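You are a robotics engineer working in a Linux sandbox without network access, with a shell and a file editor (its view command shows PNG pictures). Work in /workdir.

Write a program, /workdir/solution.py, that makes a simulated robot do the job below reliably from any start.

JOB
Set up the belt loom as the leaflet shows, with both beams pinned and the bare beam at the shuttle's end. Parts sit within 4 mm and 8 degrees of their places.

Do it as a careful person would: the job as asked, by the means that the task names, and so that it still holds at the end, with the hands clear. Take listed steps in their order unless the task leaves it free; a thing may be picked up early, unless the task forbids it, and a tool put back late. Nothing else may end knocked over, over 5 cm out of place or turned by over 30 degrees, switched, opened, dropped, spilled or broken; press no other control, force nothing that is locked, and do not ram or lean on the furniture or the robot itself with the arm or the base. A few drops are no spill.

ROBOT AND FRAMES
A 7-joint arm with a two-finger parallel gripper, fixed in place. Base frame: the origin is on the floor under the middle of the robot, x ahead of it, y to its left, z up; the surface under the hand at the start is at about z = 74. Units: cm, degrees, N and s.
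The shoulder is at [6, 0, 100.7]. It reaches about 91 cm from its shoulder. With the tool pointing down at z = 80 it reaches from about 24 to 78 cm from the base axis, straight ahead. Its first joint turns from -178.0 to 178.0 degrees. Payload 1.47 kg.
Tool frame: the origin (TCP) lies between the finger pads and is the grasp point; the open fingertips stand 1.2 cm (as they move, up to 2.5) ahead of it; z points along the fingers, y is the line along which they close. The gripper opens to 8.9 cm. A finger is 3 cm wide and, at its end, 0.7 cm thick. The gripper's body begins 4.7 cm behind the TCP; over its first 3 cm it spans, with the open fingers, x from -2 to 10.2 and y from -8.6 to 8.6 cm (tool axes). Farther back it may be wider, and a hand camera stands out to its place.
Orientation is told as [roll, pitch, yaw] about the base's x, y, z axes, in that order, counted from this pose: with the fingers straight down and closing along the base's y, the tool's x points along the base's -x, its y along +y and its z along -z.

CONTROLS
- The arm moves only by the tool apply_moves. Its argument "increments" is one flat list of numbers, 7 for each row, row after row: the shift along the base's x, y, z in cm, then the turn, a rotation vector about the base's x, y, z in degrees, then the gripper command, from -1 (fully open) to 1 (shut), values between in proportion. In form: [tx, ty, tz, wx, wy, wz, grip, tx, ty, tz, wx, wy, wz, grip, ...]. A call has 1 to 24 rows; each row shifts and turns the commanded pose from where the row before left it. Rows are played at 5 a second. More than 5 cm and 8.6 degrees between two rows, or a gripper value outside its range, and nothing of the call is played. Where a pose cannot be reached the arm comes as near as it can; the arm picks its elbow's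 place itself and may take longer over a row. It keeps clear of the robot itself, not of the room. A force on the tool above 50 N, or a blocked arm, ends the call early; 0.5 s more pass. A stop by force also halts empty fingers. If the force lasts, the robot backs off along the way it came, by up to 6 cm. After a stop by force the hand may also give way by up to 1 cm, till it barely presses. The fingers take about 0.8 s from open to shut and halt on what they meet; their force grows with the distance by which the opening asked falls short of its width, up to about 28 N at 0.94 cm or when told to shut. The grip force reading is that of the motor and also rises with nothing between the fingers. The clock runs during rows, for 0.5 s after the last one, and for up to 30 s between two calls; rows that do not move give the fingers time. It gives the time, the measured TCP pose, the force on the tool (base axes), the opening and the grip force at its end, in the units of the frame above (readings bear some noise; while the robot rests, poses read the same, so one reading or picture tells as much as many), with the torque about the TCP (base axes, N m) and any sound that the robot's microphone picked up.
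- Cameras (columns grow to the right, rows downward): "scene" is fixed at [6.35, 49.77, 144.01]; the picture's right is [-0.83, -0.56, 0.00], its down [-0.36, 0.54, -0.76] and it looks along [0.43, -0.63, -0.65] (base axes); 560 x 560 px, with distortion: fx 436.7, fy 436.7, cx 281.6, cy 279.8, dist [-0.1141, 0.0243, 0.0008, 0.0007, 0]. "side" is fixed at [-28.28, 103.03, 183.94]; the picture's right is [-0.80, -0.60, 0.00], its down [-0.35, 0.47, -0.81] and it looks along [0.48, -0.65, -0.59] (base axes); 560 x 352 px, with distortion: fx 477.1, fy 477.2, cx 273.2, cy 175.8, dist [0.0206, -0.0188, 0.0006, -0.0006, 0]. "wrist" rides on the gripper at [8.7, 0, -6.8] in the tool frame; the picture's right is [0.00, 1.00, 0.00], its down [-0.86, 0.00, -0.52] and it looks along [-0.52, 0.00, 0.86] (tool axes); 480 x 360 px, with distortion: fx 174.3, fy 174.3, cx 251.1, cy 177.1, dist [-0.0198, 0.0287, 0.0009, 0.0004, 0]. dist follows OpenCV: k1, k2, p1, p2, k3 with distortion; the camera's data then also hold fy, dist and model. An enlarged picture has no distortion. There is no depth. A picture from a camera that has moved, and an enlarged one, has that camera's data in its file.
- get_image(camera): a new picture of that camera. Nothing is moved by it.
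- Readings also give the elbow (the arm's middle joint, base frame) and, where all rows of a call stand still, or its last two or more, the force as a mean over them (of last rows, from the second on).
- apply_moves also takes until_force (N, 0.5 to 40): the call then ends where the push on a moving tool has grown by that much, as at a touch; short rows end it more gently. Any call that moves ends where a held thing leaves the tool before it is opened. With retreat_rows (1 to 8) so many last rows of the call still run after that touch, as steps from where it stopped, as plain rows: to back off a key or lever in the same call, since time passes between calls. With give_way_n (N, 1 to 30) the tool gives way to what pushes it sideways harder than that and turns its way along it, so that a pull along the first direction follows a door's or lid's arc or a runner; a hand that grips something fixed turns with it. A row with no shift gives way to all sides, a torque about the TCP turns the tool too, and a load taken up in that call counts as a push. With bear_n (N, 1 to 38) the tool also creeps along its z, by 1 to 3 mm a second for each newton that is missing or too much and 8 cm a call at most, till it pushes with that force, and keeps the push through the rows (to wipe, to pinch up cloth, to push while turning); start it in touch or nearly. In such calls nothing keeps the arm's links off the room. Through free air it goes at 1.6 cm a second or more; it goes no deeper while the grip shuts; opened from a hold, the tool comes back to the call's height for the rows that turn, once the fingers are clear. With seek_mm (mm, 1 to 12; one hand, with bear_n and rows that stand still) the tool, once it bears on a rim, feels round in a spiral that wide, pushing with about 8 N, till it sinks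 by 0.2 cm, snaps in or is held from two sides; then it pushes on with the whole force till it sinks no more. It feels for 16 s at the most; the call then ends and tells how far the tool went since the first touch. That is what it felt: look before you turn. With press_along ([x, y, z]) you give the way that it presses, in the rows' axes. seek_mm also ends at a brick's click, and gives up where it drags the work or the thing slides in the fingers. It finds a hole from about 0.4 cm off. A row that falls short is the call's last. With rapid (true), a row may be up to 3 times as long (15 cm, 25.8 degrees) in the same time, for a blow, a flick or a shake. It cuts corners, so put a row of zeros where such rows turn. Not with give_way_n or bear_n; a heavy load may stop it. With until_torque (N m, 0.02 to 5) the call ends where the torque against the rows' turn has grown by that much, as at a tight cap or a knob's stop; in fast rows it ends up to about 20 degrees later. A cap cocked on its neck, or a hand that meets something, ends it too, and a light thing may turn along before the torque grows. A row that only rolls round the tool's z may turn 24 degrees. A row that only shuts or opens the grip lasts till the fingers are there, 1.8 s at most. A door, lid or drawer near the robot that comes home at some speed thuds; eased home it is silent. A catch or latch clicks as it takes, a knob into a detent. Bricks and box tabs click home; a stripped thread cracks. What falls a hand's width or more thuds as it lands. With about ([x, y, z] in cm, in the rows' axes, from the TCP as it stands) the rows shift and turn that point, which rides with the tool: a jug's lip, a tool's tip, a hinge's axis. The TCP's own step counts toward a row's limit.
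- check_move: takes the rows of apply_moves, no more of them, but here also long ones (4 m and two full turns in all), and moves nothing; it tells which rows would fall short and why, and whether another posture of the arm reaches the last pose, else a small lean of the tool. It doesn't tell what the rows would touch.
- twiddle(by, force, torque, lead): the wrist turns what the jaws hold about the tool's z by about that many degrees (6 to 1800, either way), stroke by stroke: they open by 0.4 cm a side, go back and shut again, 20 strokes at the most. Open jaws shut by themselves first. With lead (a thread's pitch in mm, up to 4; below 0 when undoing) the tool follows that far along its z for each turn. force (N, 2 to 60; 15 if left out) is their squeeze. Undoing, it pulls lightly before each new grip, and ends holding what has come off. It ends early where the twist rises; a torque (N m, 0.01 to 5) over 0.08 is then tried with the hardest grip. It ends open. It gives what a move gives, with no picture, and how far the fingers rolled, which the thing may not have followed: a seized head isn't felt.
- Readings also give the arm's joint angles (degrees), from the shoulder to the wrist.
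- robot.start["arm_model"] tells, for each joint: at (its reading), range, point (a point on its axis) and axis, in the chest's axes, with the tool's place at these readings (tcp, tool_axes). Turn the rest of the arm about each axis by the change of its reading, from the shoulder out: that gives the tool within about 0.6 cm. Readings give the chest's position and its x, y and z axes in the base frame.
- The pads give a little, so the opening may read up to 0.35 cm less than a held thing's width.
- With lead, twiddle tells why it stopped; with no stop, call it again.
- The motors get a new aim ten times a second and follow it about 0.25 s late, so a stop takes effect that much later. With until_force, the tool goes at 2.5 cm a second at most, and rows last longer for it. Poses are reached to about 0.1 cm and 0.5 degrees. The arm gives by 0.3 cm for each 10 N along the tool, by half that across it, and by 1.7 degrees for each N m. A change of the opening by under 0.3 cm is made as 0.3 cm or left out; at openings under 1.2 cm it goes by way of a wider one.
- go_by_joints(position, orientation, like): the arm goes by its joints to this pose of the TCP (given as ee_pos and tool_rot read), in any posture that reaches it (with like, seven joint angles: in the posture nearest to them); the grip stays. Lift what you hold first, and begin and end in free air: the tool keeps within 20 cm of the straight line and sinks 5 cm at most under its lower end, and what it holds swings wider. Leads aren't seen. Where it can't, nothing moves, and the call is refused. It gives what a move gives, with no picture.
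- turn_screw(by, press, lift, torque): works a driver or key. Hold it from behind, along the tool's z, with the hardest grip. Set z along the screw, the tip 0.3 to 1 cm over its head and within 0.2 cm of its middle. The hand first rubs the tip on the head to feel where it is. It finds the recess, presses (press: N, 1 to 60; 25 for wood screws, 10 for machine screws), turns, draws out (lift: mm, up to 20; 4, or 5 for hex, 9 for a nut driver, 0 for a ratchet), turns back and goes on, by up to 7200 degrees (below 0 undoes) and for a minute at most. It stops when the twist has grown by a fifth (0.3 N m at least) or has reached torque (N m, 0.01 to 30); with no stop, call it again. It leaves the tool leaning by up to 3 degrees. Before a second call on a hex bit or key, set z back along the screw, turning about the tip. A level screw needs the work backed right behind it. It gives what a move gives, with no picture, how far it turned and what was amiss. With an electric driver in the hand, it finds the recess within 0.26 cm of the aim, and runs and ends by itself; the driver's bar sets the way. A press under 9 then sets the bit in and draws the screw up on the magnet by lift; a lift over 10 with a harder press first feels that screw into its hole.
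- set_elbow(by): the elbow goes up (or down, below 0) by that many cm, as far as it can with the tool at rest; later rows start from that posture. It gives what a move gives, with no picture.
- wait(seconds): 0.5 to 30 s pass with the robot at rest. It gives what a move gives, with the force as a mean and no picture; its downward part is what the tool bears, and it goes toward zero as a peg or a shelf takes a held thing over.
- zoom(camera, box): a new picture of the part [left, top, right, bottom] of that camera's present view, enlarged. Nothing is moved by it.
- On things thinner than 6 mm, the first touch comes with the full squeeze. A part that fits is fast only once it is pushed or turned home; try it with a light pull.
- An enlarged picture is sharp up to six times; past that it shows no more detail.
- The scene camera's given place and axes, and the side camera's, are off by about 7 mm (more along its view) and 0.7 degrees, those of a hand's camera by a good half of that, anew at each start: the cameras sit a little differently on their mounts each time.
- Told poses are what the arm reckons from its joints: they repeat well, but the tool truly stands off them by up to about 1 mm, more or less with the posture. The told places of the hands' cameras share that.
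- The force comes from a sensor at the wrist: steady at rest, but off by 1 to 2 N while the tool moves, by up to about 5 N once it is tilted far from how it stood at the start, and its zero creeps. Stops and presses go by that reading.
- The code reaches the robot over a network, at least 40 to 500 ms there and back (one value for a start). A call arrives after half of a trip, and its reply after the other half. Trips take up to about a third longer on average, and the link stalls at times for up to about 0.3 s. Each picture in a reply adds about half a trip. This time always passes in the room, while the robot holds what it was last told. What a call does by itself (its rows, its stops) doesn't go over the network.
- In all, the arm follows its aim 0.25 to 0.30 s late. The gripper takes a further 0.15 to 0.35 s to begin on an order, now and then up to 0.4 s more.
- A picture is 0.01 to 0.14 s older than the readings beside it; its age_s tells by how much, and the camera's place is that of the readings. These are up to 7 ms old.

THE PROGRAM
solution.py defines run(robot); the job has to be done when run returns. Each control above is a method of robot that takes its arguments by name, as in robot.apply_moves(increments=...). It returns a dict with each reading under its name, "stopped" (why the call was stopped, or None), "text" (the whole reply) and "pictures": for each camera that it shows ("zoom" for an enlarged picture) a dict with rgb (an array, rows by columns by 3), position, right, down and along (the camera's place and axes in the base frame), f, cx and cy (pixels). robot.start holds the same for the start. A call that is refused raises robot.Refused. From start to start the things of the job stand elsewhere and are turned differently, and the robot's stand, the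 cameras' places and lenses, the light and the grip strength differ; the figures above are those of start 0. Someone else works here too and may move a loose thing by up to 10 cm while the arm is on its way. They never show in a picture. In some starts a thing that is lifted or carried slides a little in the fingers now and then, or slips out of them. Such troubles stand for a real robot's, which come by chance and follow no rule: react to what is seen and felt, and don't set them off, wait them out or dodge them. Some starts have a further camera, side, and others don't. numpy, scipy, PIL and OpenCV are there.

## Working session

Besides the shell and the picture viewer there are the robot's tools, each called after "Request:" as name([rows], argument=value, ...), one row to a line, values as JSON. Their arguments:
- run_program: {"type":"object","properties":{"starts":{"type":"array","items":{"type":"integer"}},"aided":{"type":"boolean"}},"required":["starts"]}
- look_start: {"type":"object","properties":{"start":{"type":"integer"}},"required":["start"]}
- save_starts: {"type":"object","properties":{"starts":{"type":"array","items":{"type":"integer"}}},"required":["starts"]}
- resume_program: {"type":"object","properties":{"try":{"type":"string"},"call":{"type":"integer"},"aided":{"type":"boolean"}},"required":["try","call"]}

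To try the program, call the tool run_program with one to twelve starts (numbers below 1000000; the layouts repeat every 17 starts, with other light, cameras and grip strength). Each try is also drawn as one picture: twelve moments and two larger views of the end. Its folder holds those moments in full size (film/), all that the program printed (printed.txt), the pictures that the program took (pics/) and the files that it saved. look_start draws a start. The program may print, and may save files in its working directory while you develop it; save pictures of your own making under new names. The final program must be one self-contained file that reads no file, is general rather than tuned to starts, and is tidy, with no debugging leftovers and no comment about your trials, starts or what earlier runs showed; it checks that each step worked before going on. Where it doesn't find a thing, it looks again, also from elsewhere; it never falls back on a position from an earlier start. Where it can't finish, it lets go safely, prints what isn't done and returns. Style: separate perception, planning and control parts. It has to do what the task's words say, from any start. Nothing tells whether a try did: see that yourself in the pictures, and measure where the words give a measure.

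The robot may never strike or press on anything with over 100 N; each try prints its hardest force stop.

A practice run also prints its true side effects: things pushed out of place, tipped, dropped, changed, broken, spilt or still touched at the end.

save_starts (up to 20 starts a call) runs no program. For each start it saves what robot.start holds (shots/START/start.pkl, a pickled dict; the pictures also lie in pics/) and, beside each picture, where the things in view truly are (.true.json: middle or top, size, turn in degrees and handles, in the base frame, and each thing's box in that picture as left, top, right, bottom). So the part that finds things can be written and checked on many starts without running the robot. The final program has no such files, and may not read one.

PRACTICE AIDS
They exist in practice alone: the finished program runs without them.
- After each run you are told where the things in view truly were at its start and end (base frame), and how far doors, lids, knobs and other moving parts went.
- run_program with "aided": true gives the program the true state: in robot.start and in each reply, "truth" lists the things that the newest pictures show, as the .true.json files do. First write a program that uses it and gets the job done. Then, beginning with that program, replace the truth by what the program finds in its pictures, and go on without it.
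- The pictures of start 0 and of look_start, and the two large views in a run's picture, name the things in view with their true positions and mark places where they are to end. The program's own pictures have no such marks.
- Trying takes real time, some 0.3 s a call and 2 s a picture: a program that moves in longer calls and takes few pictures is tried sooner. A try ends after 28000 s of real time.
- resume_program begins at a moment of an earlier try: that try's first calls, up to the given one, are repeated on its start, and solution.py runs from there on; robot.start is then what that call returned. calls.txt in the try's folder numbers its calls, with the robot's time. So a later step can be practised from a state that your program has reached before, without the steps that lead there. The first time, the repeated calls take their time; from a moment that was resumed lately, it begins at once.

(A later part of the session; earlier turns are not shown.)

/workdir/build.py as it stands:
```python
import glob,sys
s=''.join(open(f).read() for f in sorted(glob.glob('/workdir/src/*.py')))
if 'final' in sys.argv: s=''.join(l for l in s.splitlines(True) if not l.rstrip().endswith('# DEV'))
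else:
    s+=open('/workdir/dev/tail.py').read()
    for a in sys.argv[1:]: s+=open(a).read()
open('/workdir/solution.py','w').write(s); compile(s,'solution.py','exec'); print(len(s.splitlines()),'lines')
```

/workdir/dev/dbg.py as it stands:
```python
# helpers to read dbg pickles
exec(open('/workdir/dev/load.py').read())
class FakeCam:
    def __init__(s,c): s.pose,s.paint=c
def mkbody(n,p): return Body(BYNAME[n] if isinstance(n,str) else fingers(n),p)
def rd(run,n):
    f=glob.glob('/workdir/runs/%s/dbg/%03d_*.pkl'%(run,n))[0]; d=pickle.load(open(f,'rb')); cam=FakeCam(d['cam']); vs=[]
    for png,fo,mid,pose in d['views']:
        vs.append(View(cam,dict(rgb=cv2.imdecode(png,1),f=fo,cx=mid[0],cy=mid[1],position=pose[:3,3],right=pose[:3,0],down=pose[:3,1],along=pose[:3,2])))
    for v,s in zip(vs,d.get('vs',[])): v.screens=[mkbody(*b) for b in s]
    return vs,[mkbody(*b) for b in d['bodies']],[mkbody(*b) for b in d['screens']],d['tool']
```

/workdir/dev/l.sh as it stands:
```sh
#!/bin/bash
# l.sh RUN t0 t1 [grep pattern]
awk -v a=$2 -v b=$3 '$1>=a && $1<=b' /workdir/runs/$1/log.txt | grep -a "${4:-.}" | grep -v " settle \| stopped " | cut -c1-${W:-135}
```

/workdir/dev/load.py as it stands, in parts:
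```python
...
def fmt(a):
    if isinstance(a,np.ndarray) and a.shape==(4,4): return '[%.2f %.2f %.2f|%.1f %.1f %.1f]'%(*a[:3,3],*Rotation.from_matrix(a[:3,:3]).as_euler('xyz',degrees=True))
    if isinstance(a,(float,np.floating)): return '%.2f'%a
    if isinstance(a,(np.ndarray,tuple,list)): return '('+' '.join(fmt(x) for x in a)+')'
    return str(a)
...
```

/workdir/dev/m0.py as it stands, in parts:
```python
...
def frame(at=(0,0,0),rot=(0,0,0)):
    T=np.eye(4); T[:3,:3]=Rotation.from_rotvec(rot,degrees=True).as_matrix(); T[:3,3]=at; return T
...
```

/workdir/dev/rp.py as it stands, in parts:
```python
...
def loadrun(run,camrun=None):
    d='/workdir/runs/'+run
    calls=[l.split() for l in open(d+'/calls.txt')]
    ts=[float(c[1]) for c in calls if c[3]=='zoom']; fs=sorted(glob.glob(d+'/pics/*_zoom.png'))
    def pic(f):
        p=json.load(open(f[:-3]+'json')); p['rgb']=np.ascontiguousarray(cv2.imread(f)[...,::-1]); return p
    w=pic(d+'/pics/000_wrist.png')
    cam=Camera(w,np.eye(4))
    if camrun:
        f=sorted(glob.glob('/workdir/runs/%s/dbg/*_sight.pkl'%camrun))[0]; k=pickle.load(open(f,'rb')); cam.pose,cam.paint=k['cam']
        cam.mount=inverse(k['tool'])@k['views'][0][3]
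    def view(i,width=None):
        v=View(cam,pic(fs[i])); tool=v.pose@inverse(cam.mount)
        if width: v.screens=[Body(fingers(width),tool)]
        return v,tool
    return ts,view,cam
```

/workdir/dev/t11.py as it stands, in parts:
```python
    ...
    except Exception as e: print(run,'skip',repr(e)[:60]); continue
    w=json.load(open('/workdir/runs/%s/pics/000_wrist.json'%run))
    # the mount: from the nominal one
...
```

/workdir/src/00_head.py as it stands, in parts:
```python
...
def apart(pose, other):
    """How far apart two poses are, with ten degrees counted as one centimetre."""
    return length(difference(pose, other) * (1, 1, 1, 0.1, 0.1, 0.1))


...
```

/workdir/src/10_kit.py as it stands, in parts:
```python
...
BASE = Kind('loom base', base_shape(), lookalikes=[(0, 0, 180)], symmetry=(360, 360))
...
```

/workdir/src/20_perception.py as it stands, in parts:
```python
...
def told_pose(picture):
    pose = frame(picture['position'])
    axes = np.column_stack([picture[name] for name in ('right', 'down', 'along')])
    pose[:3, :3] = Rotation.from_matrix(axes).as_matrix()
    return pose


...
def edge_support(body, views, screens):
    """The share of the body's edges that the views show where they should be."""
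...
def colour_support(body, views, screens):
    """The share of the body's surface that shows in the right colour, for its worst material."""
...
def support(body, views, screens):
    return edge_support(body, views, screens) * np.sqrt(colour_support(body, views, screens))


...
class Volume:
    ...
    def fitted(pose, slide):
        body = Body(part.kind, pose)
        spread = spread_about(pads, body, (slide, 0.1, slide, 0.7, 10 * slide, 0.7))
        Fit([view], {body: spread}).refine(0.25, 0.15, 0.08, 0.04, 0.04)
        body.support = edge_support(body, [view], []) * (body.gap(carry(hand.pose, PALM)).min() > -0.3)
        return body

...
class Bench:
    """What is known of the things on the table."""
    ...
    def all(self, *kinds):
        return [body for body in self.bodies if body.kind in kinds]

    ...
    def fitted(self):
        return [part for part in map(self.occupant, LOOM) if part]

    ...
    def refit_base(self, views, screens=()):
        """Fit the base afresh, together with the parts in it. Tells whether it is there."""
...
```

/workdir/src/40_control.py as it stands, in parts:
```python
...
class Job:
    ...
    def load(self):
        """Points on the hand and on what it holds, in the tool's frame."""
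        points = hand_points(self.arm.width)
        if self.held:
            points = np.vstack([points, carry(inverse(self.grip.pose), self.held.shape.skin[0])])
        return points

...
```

View /tmp/a.png

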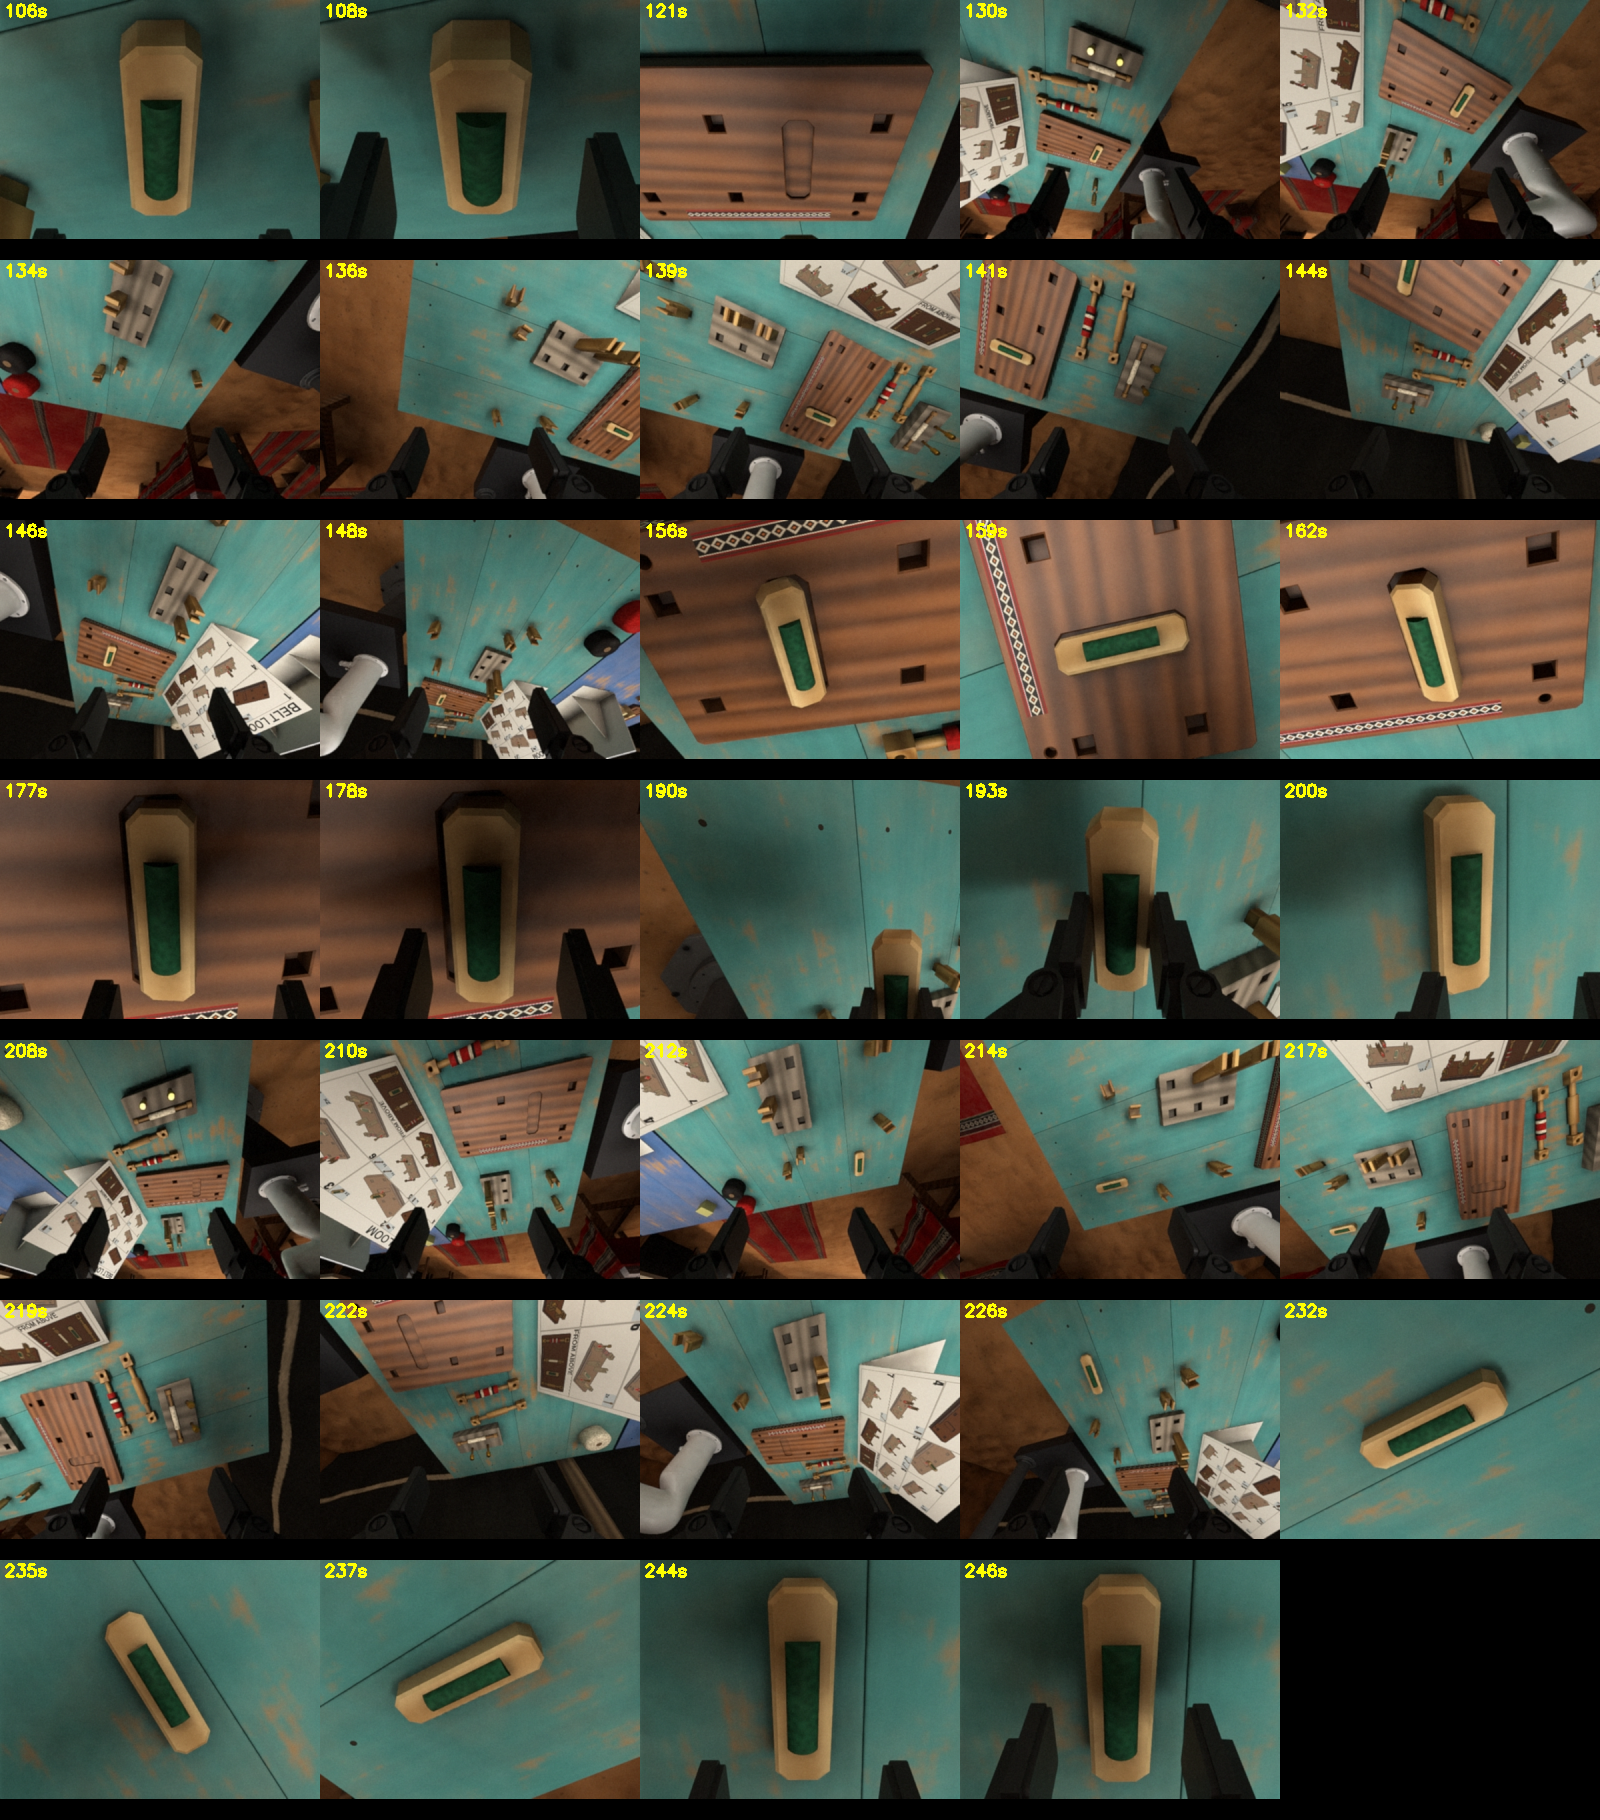

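```bash
cd /workdir && cat > dev/sheet2.py <<'E'
# the few pictures before each survey but the first, and the close views after it
import sys,glob,cv2,numpy as np,json,re
ims=[]
for run in sys.argv[1:]:
    d='/workdir/runs/'+run
    calls=[l.split() for l in open(d+'/calls.txt')]
    z=[float(c[1]) for c in calls if c[3]=='zoom']; pics=sorted(glob.glob(d+'/pics/*_zoom.png'))
    J=[json.load(open(p[:-3]+'json')) for p in pics]
    f0=J[4]['f']; wide=[abs(j['f']-f0)<12 and j['position'][2]>108 for j in J]
    starts=[i for i in range(9,len(z)-8) if all(wide[i:i+9]) and not wide[i-1]]
    for i in starts:
        print(run,'survey at',z[i],'|',' '.join('%s:%s'%(c[1],c[3][:2]) for c in calls if z[i-3]<=float(c[1])<=z[i]))
        for k in (i-3,i-2,i-1,i+9,i+10):
            im=cv2.imread(pics[min(k,len(z)-1)]); s=320/max(im.shape[:2]); im=cv2.resize(im,None,fx=s,fy=s,interpolation=cv2.INTER_AREA)
            c=np.zeros((245,320,3),np.uint8); h=min(245,im.shape[0]); c[:h,:im.shape[1]]=im[:h]
            cv2.putText(c,f'{run[-3:]} {z[k]:.0f}s',(4,16),0,.55,(0,255,255),2); ims.append(c)
if ims: cv2.imwrite('/tmp/a.png',np.vstack([np.hstack(ims[i:i+5]) for i in range(0,len(ims),5)]))
E
python3 dev/sheet2.py 050_start114 050_start120 050_start118
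```

```text
050_start120 survey at 271.1 | 251.8:zo 253.1:ap 253.2:zo 254.7:ap 254.8:zo 256.9:ap 257.8:ap 259.3:ap 260.5:ap 262.4:ap 264.1:ap 265.9:go 266.7:ap 268.6:ap 271.0:go 271.1:zo
050_start120 survey at 498.1 | 487.4:zo 489.1:ap 489.3:zo 490.8:ap 490.9:zo 492.8:ap 494.5:ap 495.6:ap 498.0:go 498.1:zo
```

View /tmp/a.png

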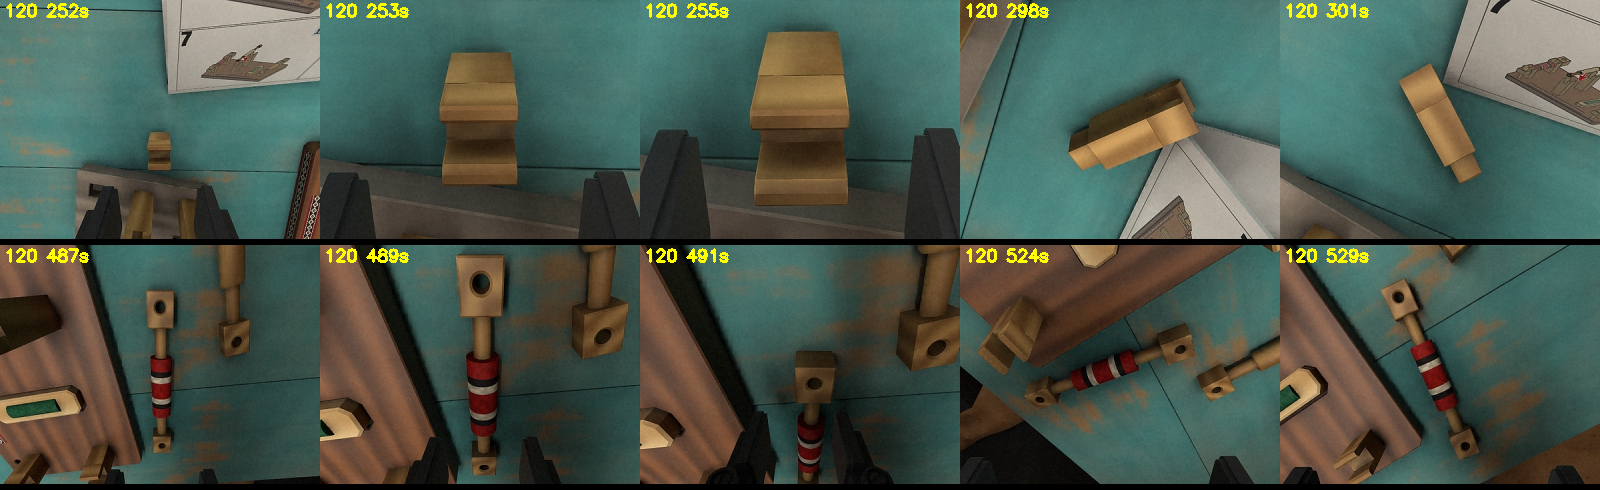

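```bash
cd /workdir && python3 build.py
```

```text
2253 lines
```

Request:
run_program(starts=[114,120,118,121], aided=true)

```text
start 114: the program ran to its end; ended at 686 s after 506 calls; force stops 0; side effects: none; picture: runs/051_start114/film.png
truly, at the start (base frame, cm): loom base middle [42.0, -11.7, 75.3], turned 172.0 degrees; short post middle [58.3, 34.7, 77.8], turned 95.0 degrees; short post middle [29.6, 27.6, 77.8], turned -58.0 degrees; short post middle [32.1, 12.0, 77.8], turned -2.0 degrees; short post middle [52.4, 30.2, 77.8], turned 167.0 degrees; tall post middle [54.8, 14.6, 80.8], turned -95.0 degrees; tall post middle [54.2, 8.7, 80.8], turned -95.0 degrees; red warp beam middle [49.1, -27.3, 75.2], turned -91.0 degrees; bare beam middle [50.5, -35.1, 75.2], turned -85.0 degrees; heddle rod middle [41.4, -41.9, 77.9], turned -91.0 degrees; brass pin middle [38.3, -45.8, 78.9], turned -91.0 degrees; brass pin middle [44.3, -45.9, 78.9], turned -91.0 degrees; weaving shuttle middle [32.3, 18.9, 75.2], turned -105.0 degrees; leaflet middle [73.7, -11.3, 87.3], turned -92.0 degrees; post rack middle [51.8, 14.9, 75.3], turned -95.0 degrees; pin rack middle [41.4, -43.4, 75.8], turned -91.0 degrees
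truly, at the end (base frame, cm): loom base middle [42.0, -11.7, 75.3], turned 172.0 degrees; short post middle [54.8, -18.4, 78.8], turned 172.0 degrees; short post middle [29.3, -5.1, 78.8], turned 171.0 degrees; short post middle [56.1, -8.8, 78.8], turned 172.0 degrees; short post middle [28.0, -14.6, 78.8], turned -8.0 degrees; tall post middle [45.2, -7.3, 80.8], turned -6.0 degrees; tall post middle [43.9, -16.8, 80.8], turned -8.0 degrees; red warp beam middle [55.4, -13.7, 81.0], turned -8.0 degrees; bare beam middle [28.7, -9.8, 81.0], turned -8.0 degrees; heddle rod middle [44.6, -12.2, 84.8], turned -7.0 degrees; brass pin middle [56.5, -6.0, 79.7], turned -74.0 degrees; brass pin middle [29.8, -2.1, 79.7], turned 121.0 degrees; weaving shuttle middle [36.6, -11.0, 77.2], turned 172.0 degrees; pin rack middle [41.4, -43.4, 75.8], turned -91.0 degrees; leaflet middle [73.7, -11.3, 87.3], turned -92.0 degrees; post rack middle [51.8, 14.9, 75.3], turned -95.0 degrees

start 120: the program ran to its end; ended at 657 s after 499 calls; force stops 0; side effects: none; picture: runs/051_start120/film.png
truly, at the start (base frame, cm): loom base middle [45.0, -1.3, 75.3], turned -177.0 degrees; short post middle [42.5, 13.9, 77.8], turned 151.0 degrees; short post middle [60.3, 28.0, 77.8], turned -178.0 degrees; short post middle [39.1, 24.3, 77.8], turned -74.0 degrees; short post middle [50.0, 49.5, 77.8], turned 147.0 degrees; tall post middle [53.0, 30.0, 80.8], turned -99.0 degrees; tall post middle [52.0, 24.1, 80.8], turned -99.0 degrees; red warp beam middle [39.0, -15.3, 75.2], turned -95.0 degrees; bare beam middle [51.1, -22.0, 75.2], turned -81.0 degrees; heddle rod middle [60.1, -32.7, 77.9], turned -98.0 degrees; brass pin middle [56.5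, -36.3, 78.9], turned -98.0 degrees; brass pin middle [62.5, -37.1, 78.9], turned -98.0 degrees; weaving shuttle middle [37.4, 41.0, 75.2], turned 40.0 degrees
truly, at the end (base frame, cm): loom base middle [45.0, -1.3, 75.3], turned -177.0 degrees; short post middle [58.3, 4.2, 78.8], turned 3.0 degrees; short post middle [31.7, -6.8, 78.8], turned -177.0 degrees; short post middle [31.3, 2.8, 78.8], turned 3.0 degrees; short post middle [58.8, -5.5, 78.8], turned 3.0 degrees; tall post middle [47.8, -6.0, 80.8], turned -177.0 degrees; tall post middle [47.2, 3.6, 80.8], turned 3.0 degrees; red warp beam middle [58.6, -0.7, 81.0], turned 3.0 degrees; bare beam middle [31.5, -1.9, 81.0], turned -178.0 degrees; heddle rod middle [47.6, -1.2, 84.8], turned -177.0 degrees; brass pin middle [58.1, 7.1, 79.7], turned -14.0 degrees; brass pin middle [31.1, 5.9, 79.7], turned 137.0 degrees; weaving shuttle middle [39.6, -1.6, 77.2], turned -177.0 degrees; pin rack middle [59.9, -34.2, 75.8], turned -98.0 degrees; leaflet middle [77.6, 7.2, 87.3], turned -84.0 degrees; post rack middle [50.0, 30.5, 75.3], turned -99.0 degrees

start 118: the program ran to its end; ended at 1055 s after 590 calls; force stops 0; side effects: none; picture: runs/051_start118/film.png
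truly, at the start (base frame, cm): loom base middle [57.6, -0.4, 75.3], turned -82.0 degrees; short post middle [50.3, 42.3, 77.8], turned -51.0 degrees; short post middle [72.7, -4.2, 77.8], turned -108.0 degrees; short post middle [74.1, 17.5, 77.8], turned 67.0 degrees; short post middle [76.7, 27.7, 77.8], turned 172.0 degrees; tall post middle [63.4, 28.8, 80.8], turned -91.0 degrees; tall post middle [63.3, 22.8, 80.8], turned -91.0 degrees; red warp beam middle [62.1, -22.1, 75.2], turned -91.0 degrees; bare beam middle [55.9, -27.8, 75.2], turned -84.0 degrees; heddle rod middle [54.1, -36.4, 77.9], turned -80.0 degrees; brass pin middle [51.9, -40.9, 78.9], turned -80.0 degrees; brass pin middle [57.7, -39.8, 78.9], turned -80.0 degrees; weaving shuttle middle [41.6, 22.9, 75.2], turned 117.0 degrees; pin rack middle [54.3, -37.9, 75.8], turned -80.0 degrees
truly, at the end (base frame, cm): loom base middle [57.6, -0.4, 75.3], turned -82.0 degrees; short post middle [51.0, 12.3, 78.8], turned -82.0 degrees; short post middle [60.5, 13.7, 78.8], turned -82.0 degrees; short post middle [64.3, -13.1, 78.8], turned 98.0 degrees; short post middle [54.7, -14.4, 78.8], turned -82.0 degrees; tall post middle [52.5, 1.4, 80.8], turned -82.0 degrees; tall post middle [62.0, 2.7, 80.8], turned -83.0 degrees; red warp beam middle [55.7, 12.9, 81.0], turned -82.0 degrees; bare beam middle [59.5, -13.8, 81.0], turned -82.0 degrees; heddle rod middle [57.3, 2.0, 84.8], turned 98.0 degrees; brass pin middle [47.9, 11.8, 79.7], turned 78.0 degrees; brass pin middle [51.8, -14.8, 79.7], turned 15.0 degrees; weaving shuttle middle [58.4, -5.8, 77.2], turned 98.0 degrees; leaflet middle [88.8, -5.4, 87.3], turned -93.0 degrees; pin rack middle [54.3, -37.9, 75.8], turned -80.0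 degrees; post rack middle [60.4, 28.9, 75.3], turned -91.0 degrees

start 121: the program ran to its end; ended at 570 s after 429 calls; force stops 0; side effects: none; picture: runs/051_start121/film.png
truly, at the start (base frame, cm): loom base middle [45.5, -11.7, 75.3], turned 5.0 degrees; short post middle [63.1, 3.2, 77.8], turned -31.0 degrees; short post middle [69.5, 4.9, 77.8], turned -35.0 degrees; short post middle [56.8, 35.3, 77.8], turned -62.0 degrees; short post middle [46.1, 34.4, 77.8], turned -129.0 degrees; tall post middle [60.5, 16.2, 80.8], turned -85.0 degrees; tall post middle [61.0, 10.2, 80.8], turned -85.0 degrees; red warp beam middle [50.0, -27.7, 75.2], turned 104.0 degrees; bare beam middle [51.2, -37.4, 75.2], turned -92.0 degrees; heddle rod middle [47.3, -46.0, 77.9], turned -75.0 degrees; brass pin middle [45.5, -50.7, 78.9], turned -75.0 degrees; brass pin middle [51.3, -49.1, 78.9], turned -75.0 degrees; weaving shuttle middle [38.4, 15.3, 75.2], turned -4.0 degrees; post rack middle [57.5, 15.9, 75.3], turned -85.0 degrees
truly, at the end (base frame, cm): loom base middle [45.3, -11.9, 75.3], turned 6.0 degrees; short post middle [58.2, -5.6, 78.8], turned 7.0 degrees; short post middle [59.3, -15.2, 78.8], turned -174.0 degrees; short post middle [31.4, -8.5, 78.8], turned -174.0 degrees; short post middle [32.4, -18.0, 78.8], turned -175.0 degrees; tall post middle [43.3, -16.9, 80.8], turned 7.0 degrees; tall post middle [42.3, -7.3, 80.8], turned 6.0 degrees; red warp beam middle [31.9, -13.3, 81.0], turned 6.0 degrees; bare beam middle [58.8, -10.4, 81.0], turned 6.0 degrees; heddle rod middle [42.9, -12.1, 84.8], turned -174.0 degrees; brass pin middle [32.7, -21.1, 79.7], turned 53.0 degrees; brass pin middle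 [59.6, -18.2, 79.7], turned -58.0 degrees; weaving shuttle middle [50.8, -11.3, 77.2], turned -174.0 degrees; pin rack middle [47.7, -47.5, 75.8], turned -75.0 degrees; post rack middle [57.5, 15.9, 75.3], turned -85.0 degrees; leaflet middle [84.2, -4.9, 87.3], turned -86.0 degrees
```

```bash
cd /workdir && cp keep/solution_050.py solution.py; for r in 114 120 118 121; do echo "== $r"; grep -a -B3 'SETB\|doubt' runs/051_start$r/log.txt | grep -v ' show \| settle ' | cut -c1-160; grep -a ' seek \| bear \| patch \|END' runs/051_start$r/log.txt | cut -c1-120; done
```

```text
== 114
182 held (-0.04 0.00 0.00 -0.00 -0.03 -0.09) 0.75 (-0.06 0.02 0.03) 0.75
182 truth-held (0.10 -0.01 -0.09) 0
182 base (-0.01 0.05 0.02 -0.01 0.00 -0.02) 0.38
182 SETBACK the base is no longer where it was
--
630 guess pin [29.93 -2.41 80.90|12.1 0.1 -94.6] 0.26
630 inspect pin [29.69 -2.48 80.92|1.5 -0.0 4.3] (0.04 -0.31 1.13 1.22 0.51 -33.04) 0.36 0.41
630 doubt False
361 bear (0.07 0.01 1.42)
364 seek (-0.05 0.15 0.10)
405 bear (0.03 -0.10 0.66)
423 seek (-0.07 -0.10 -0.17)
686 END real 651 cpu 130
== 120
384 guess red warp beam [39.19 -14.91 75.23|65.9 89.7 -31.3] 0.11
384 inspect red warp beam [39.17 -14.96 75.25|0.1 0.1 83.5] (0.06 0.48 -0.00 0.01 0.42 178.65) 0.09 0.27
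384 SETBACK the red warp beam is not where it was seen
288 bear (0.07 -0.02 1.28)
291 seek (-0.15 0.06 -0.04)
657 END real 573 cpu 79
== 118
778 at pick (-0.01 0.04 0.04) (-0.70 0.70 -0.70)
780 shut 1.61 (-0.60 0.70 -0.60)
782 stopped in row 6: the held thing left the tool; the commande (-0.70 0.70 -1.00) [57.73 -39.60 88.36|179.9 0.6 99.6]
782 SETBACK the pin slipped out of the fingers
--
836 at pick (0.07 0.06 0.00) (-0.80 0.50 -0.40)
837 shut 1.61 (-0.70 0.60 -0.40)
844 swing stopped the held thing left the tool; the commanded pose is now the measured one
844 SETBACK the pin slipped out of the fingers
157 patch (41.25 -9.75 74.00) 3 (short post)
188 patch (41.25 11.25 74.00) 3 (short post)
210 patch (41.25 -30.75 74.00) 3 (short post)
237 patch (41.25 32.25 74.00) 3 (short post)
262 patch (62.25 -9.75 74.00) 3 ()
341 bear (0.02 -0.02 1.36)
344 seek (-0.31 -0.10 -0.02)
393 bear (0.07 0.04 1.36)
397 seek (-0.26 -0.08 -0.09)
592 bear (0.12 -0.06 1.35)
596 seek (-0.10 -0.00 -0.06)
1055 END real 908 cpu 201
== 121
129 bear (-0.02 0.01 1.33)
132 seek (-0.04 0.25 -0.01)
238 bear (-0.01 0.11 0.88)
256 seek (-0.23 0.24 0.01)
293 bear (0.02 -0.04 0.76)
310 seek (-0.13 0.05 -0.14)
570 END real 533 cpu 64
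```

```bash
cd /workdir && cat dev/v.py; W=170 bash dev/l.sh 051_start120 375 386; W=170 bash dev/l.sh 051_start114 168 183; W=170 bash dev/l.sh 051_start114 615 645 | grep -v guess
```

```text
# python3 dev/v.py RUN n[:view] ... -> /tmp/a.png  (RAW=1 no overlay)
exec(open('/workdir/dev/dbg.py').read())
ims=[]
for a in sys.argv[2:]:
    n,_,k=a.partition(':'); vs,bs,sc,tool=rd(sys.argv[1],int(n))
    for v in ([vs[int(k)]] if k else vs):
        if os.environ.get('RAW'): ims.append(overlay(v,[]))
        if os.environ.get('RAW')!='1': ims.append(overlay(v,bs,bs+sc))
c=int(os.environ.get('C',2)); w=1500//c
mont(ims,'/tmp/a.png',c,w)
376 truth tall post (47.80 -5.90 80.80) -177.00 0
376 base (-0.02 -0.03 0.01 -0.01 -0.02 0.02) 0.73
376 guess tall post [47.85 -5.97 80.87|0.3 0.2 -177.2] 0.75
376 guess tall post [47.85 -5.97 80.88|0.3 0.2 -177.2] 0.75
376 inspect tall post [47.85 -5.97 80.87|0.3 0.2 -177.2] (-0.01 0.01 0.04 -0.14 0.79 179.93) 0.75 0.76
376 show 37 inspect
376 check [-2.51 4.75 5.53|0.2 0.1 0.0]
376 ==== plan red warp beam 2.48 [39.07 -15.39 76.84|179.5 -0.1 -5.1] [58.59 -0.69 82.70|-179.9 -0.1 -87.2] 2.00 2.00 True
381 stranger 0.00
382 guess red warp beam [39.11 -15.43 75.25|0.1 -0.2 -95.1] 0.81
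382 guess red warp beam [39.11 -15.43 75.25|48.0 89.7 -47.1] 0.78
382 inspect red warp beam [39.11 -15.43 75.25|0.1 -0.2 -95.1] (0.04 -0.03 0.06 0.33 -0.04 -0.06) 0.81 0.86
382 show 38 inspect
384 truth red warp beam (33.70 -13.90 75.20) -95.00 0
384 guess red warp beam [39.17 -14.96 75.25|0.1 0.1 83.5] 0.09
384 guess red warp beam [39.19 -14.91 75.23|65.9 89.7 -31.3] 0.11
384 inspect red warp beam [39.17 -14.96 75.25|0.1 0.1 83.5] (0.06 0.48 -0.00 0.01 0.42 178.65) 0.09 0.27
384 show 39 inspect
384 SETBACK the red warp beam is not where it was seen
170 at pick (0.00 0.01 -0.05) (0.00 -0.10 0.20)
172 shut 2.48 (-0.20 -0.10 0.20)
178 truth-held (0.00 0.02 -0.01) 1
178 stranger 0.00
180 truth-held (0.08 -0.02 -0.03) 0
180 held (-0.02 -0.02 0.03 -0.12 0.37 -0.08) 0.75 (-0.04 0.06 0.62) 0.76
180 truth-held (0.10 0.00 -0.06) 0
180 base (0.03 -0.00 0.04 0.01 -0.03 -0.05) 0.55
180 show 11 sight
180 sight (-0.04 -0.07 4.94 -0.01 -0.13 0.21) (0.00 0.00 0.00)
182 truth-held (0.06 -0.01 0.01) 0
182 held (-0.04 0.00 0.00 -0.00 -0.03 -0.09) 0.75 (-0.06 0.02 0.03) 0.75
182 truth-held (0.10 -0.01 -0.09) 0
182 base (-0.01 0.05 0.02 -0.01 0.00 -0.02) 0.38
182 SETBACK the base is no longer where it was
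620 entered True (-0.00 0.01 6.44) (0.00 0.70 -1.10)
620 truth-held (0.08 0.09 -0.03) 1
620 inspect bare beam [28.58 -9.97 81.05|0.0 13.4 172.3] (0.01 -0.05 -0.03 43.82 -5.77 -174.40) 0.72 0.72
620 show 66 inspect
628 lowered (-0.01 0.03 0.08) (0.10 0.60 -0.70)
630 truth brass pin (29.80 -2.10 79.70) 121.00 1
630 base (-0.00 -0.01 -0.02 0.01 0.03 0.01) 0.53
630 inspect pin [29.69 -2.48 80.92|1.5 -0.0 4.3] (0.04 -0.31 1.13 1.22 0.51 -33.04) 0.36 0.41
630 show 67 inspect
630 doubt False
639 inspect pin [29.73 -2.12 79.67|1.1 0.0 112.3] (0.08 0.05 -0.12 0.17 0.99 75.04) 0.72 0.75
639 show 68 inspect
639 check [13.45 -7.90 4.36|1.1 0.0 -59.9]
639 ==== plan heddle rod 1.50 [41.38 -41.76 80.32|-179.2 0.3 -179.6] [44.47 -12.09 87.00|180.0 -0.0 -97.7] 2.00 2.00 True
645 stranger 0.00
```

```bash
cd /workdir && for f in runs/0{33,34,35,40,48,51}_*/log.txt; do echo -n "$(dirname $f | cut -c6-) "; grep -a '^[0-9]* base (' $f | awk '{print $NF}' | sort -n | head -6 | tr '\n' ' '; echo; done; W=150 bash dev/l.sh 051_start114 182 260 'plan\|base (\|SETB'; RAW=2 python3 dev/v.py 051_start114 11
```

```text
033_start60 0.50 0.51 0.52 0.54 0.54 0.57 
033_start61 0.57 0.60 0.62 0.63 0.63 0.65 
033_start65 0.56 0.57 0.57 0.57 0.59 0.60 
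033_start71 0.53 0.55 0.55 0.56 0.57 0.57 
033_start72 0.52 0.53 0.54 0.56 0.56 0.57 
033_start74 0.53 0.60 0.61 0.64 0.65 0.67 
034_start62 0.55 0.62 0.62 0.62 0.62 0.64 
034_start64 0.14 0.27 0.34 0.56 0.57 0.59 
034_start66 0.56 0.56 0.58 0.59 0.60 0.60 
034_start67 0.51 0.51 0.57 0.61 0.61 0.62 
034_start68 0.71 0.71 0.72 0.72 0.72 0.72 
034_start69 0.50 0.53 0.58 0.60 0.62 0.62 
035_start64 0.61 0.62 0.62 0.63 0.67 0.67 
035_start67 0.46 0.51 0.52 0.55 0.57 0.58 
035_start68 0.46 0.48 0.50 0.51 0.56 0.56 
035_start73 0.59 0.60 0.60 0.61 0.63 0.64 
035_start76 0.48 0.52 0.53 0.54 0.55 0.56 
035_start77 0.50 0.57 0.58 0.59 0.60 0.61 
040_start105 0.52 0.52 0.52 0.55 0.55 0.56 
040_start106 0.46 0.51 0.51 0.52 0.53 0.55 
040_start108 0.56 0.58 0.59 0.60 0.62 0.63 
040_start109 0.53 0.54 0.55 0.57 0.58 0.60 
048_start110 0.57 0.58 0.61 0.63 0.64 0.66 
048_start111 0.37 0.37 0.50 0.51 0.56 0.56 
048_start112 0.45 0.58 0.61 0.63 0.63 0.65 
048_start113 0.39 0.55 0.56 0.58 0.58 0.59 
048_start114 0.40 0.42 0.43 0.44 0.44 0.44 
048_start116 0.52 0.53 0.55 0.59 0.60 0.61 
051_start114 0.38 0.53 0.55 0.58 0.58 0.59 
051_start118 0.59 0.59 0.59 0.60 0.62 0.62 
051_start120 0.55 0.61 0.62 0.62 0.63 0.64 
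051_start121 0.47 0.48 0.54 0.55 0.58 0.58 
182 base (-0.01 0.05 0.02 -0.01 0.00 -0.02) 0.38
182 SETBACK the base is no longer where it was
208 base (0.01 -0.06 -0.07 0.04 0.03 0.14) 0.72
208 ==== plan short post 0.00 [38.35 41.83 109.07|180.0 12.0 107.8] [55.99 -8.91 80.96|-179.9 0.3 -97.9] None 2.00 True
218 base (-0.02 0.03 0.05 -0.01 -0.04 -0.02) 0.78
218 ==== plan short post 0.01 [56.03 -8.90 85.96|-179.9 0.3 -97.8] [56.06 -8.78 81.99|-179.9 1.6 -97.7] None 2.00 True
224 base (0.01 0.00 0.01 0.01 0.01 0.03) 0.77
226 base (-0.02 -0.01 -0.00 -0.01 -0.03 0.00) 0.79
235 base (0.04 0.01 -0.01 0.03 0.03 -0.01) 0.72
235 ==== plan short post 0.00 [58.21 34.66 79.91|179.9 0.6 -178.0] [54.74 -18.30 81.00|180.0 0.0 -97.7] 2.00 2.00 True
```

View /tmp/a.png

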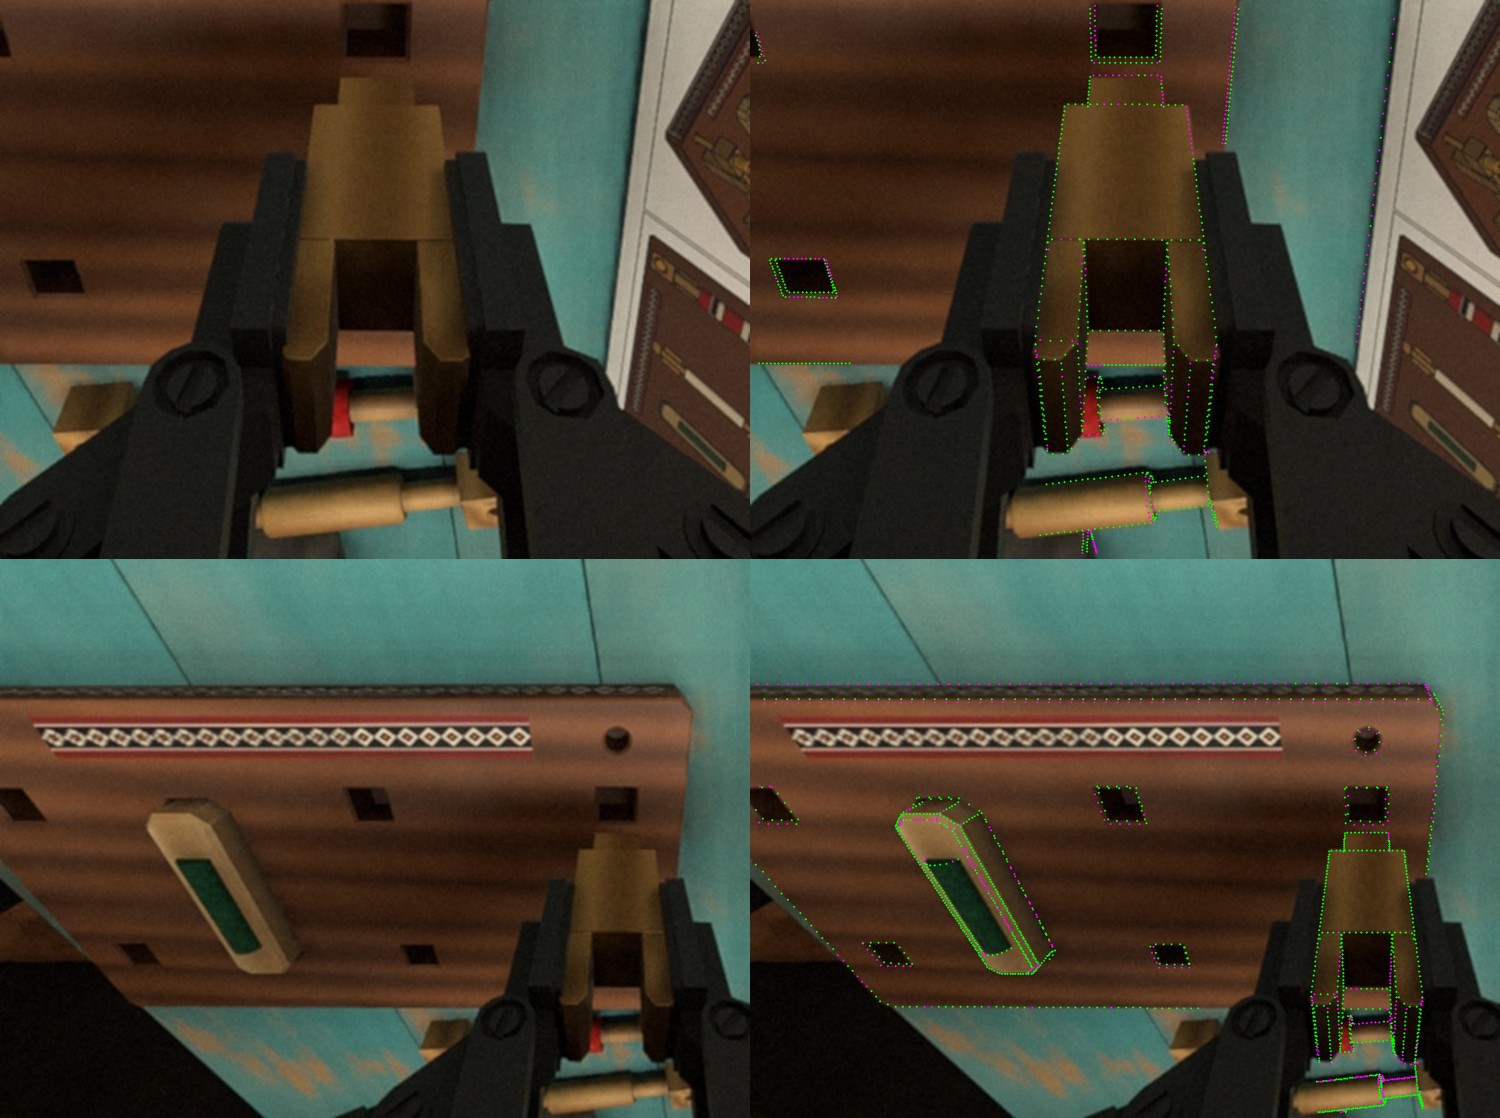

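```bash
cd /workdir && cat > dev/t13.py <<'E'
exec(open('/workdir/dev/dbg.py').read())
rg=np.random.default_rng(0)
for run in sys.argv[1:]:
    good=[];bad=[]
    for f in sorted(glob.glob('/workdir/runs/%s/dbg/*_sight.pkl'%run)):
        vs,bs,sc,tool=rd(run,int(os.path.basename(f)[:3]))
        if len(vs)<2: continue
        base=[b for b in bs if b.kind is BASE][0]
        good.append((edge_support(base,vs,bs),colour_support(base,vs,bs),support(base,vs,bs)))
        bn=Bench(); bn.bodies=bs[:-1]; p0=base.pose
        a=rg.uniform(0,6.3); sh=frame(np.r_[np.cos(a),np.sin(a),0]*rg.uniform(.8,4))
        for b in [base]+bn.fitted(): b.pose=sh@b.pose
        bn.refit_base(vs,bs[-1:])
        if apart(base.pose,p0)>.3: bad.append((edge_support(base,vs,bs),support(base,vs,bs)))
    g,b=np.array(good),np.array(bad)
    print(run,'true: edge',fmt(np.sort(g[:,0])[:3]),'col',fmt(np.sort(g[:,1])[:2]),'sup',fmt(np.sort(g[:,2])[:2]),'| wrong: edge',fmt(np.sort(b[:,0])[-3:]),'sup',fmt(np.sort(b[:,1])[-3:]),flush=True)
E
(python3 dev/t13.py 051_start114 051_start121 040_start106 048_start112 035_start67 > /tmp/o1 2>&1 &); python3 dev/t13.py 048_start111 048_start113 035_start68 035_start76 051_start120; sleep 15; cat /tmp/o1
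```

```text
048_start111 true: edge (0.60 0.60 0.63) col (0.62 0.70) sup (0.50 0.50) | wrong: edge (0.50 0.53 0.57) sup (0.47 0.51 0.54)
048_start113 true: edge (0.63 0.63 0.65) col (0.74 0.76) sup (0.55 0.58) | wrong: edge (0.39 0.40 0.68) sup (0.37 0.38 0.58)
035_start68 true: edge (0.53 0.58 0.61) col (0.71 0.73) sup (0.46 0.50) | wrong: edge (0.52 0.57 0.62) sup (0.46 0.48 0.52)
035_start76 true: edge (0.59 0.60 0.60) col (0.64 0.81) sup (0.49 0.55) | wrong: edge (0.39 0.41 0.68) sup (0.35 0.36 0.64)
051_start120 true: edge (0.68 0.72 0.73) col (0.64 0.71) sup (0.61 0.62) | wrong: edge (0.46 0.47 0.56) sup (0.39 0.40 0.52)
051_start114 true: edge (0.62 0.62 0.64) col (0.69 0.73) sup (0.53 0.58) | wrong: edge (0.49 0.53 0.66) sup (0.43 0.52 0.60)
051_start121 true: edge (0.60 0.65 0.67) col (0.65 0.66) sup (0.48 0.56) | wrong: edge (0.44 0.44 0.51) sup (0.35 0.39 0.48)
040_start106 true: edge (0.56 0.61 0.62) col (0.62 0.67) sup (0.52 0.52) | wrong: edge (0.48 0.48 0.53) sup (0.42 0.43 0.50)
048_start112 true: edge (0.66 0.72 0.73) col (0.68 0.69) sup (0.63 0.65) | wrong: edge (0.52 0.60 0.69) sup (0.48 0.55 0.63)
035_start67 true: edge (0.56 0.57 0.60) col (0.63 0.72) sup (0.48 0.51) | wrong: edge (0.39 0.40 0.50) sup (0.36 0.36 0.43)
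```

```bash
cd /workdir && python3 - <<'E'
s=open('dev/sheet2.py').read()
s=s.replace("f0=J[4]['f']; wide=[abs(j['f']-f0)<12 and j['position'][2]>108 for j in J]","f0=J[4]['f']; wide=[abs(j['f']/f0-1)<.03 for j in J]")
s=s.replace("if all(wide[i:i+9]) and not wide[i-1]]","if all(wide[i:i+9]) and not (i+9<len(z) and wide[i+9])]")
open('dev/sheet2.py','w').write(s)
E
python3 dev/sheet2.py 050_start114; python3 -c "
import json,glob
print([round(json.load(open(p))['f']) for p in sorted(glob.glob('/workdir/runs/050_start114/pics/*_zoom.json'))][:60])"
```

```text
[197, 197, 197, 197, 197, 197, 197, 197, 197, 268, 228, 268, 672, 642, 669, 764, 733, 769, 742, 760, 338, 210, 210, 210, 210, 210, 210, 210, 210, 210, 622, 566, 622, 610, 528, 291, 424, 598, 210, 210, 210, 210, 210, 210, 210, 210, 210, 669, 635, 669, 605, 524, 316, 413, 196, 413, 181, 611, 212, 310]
```

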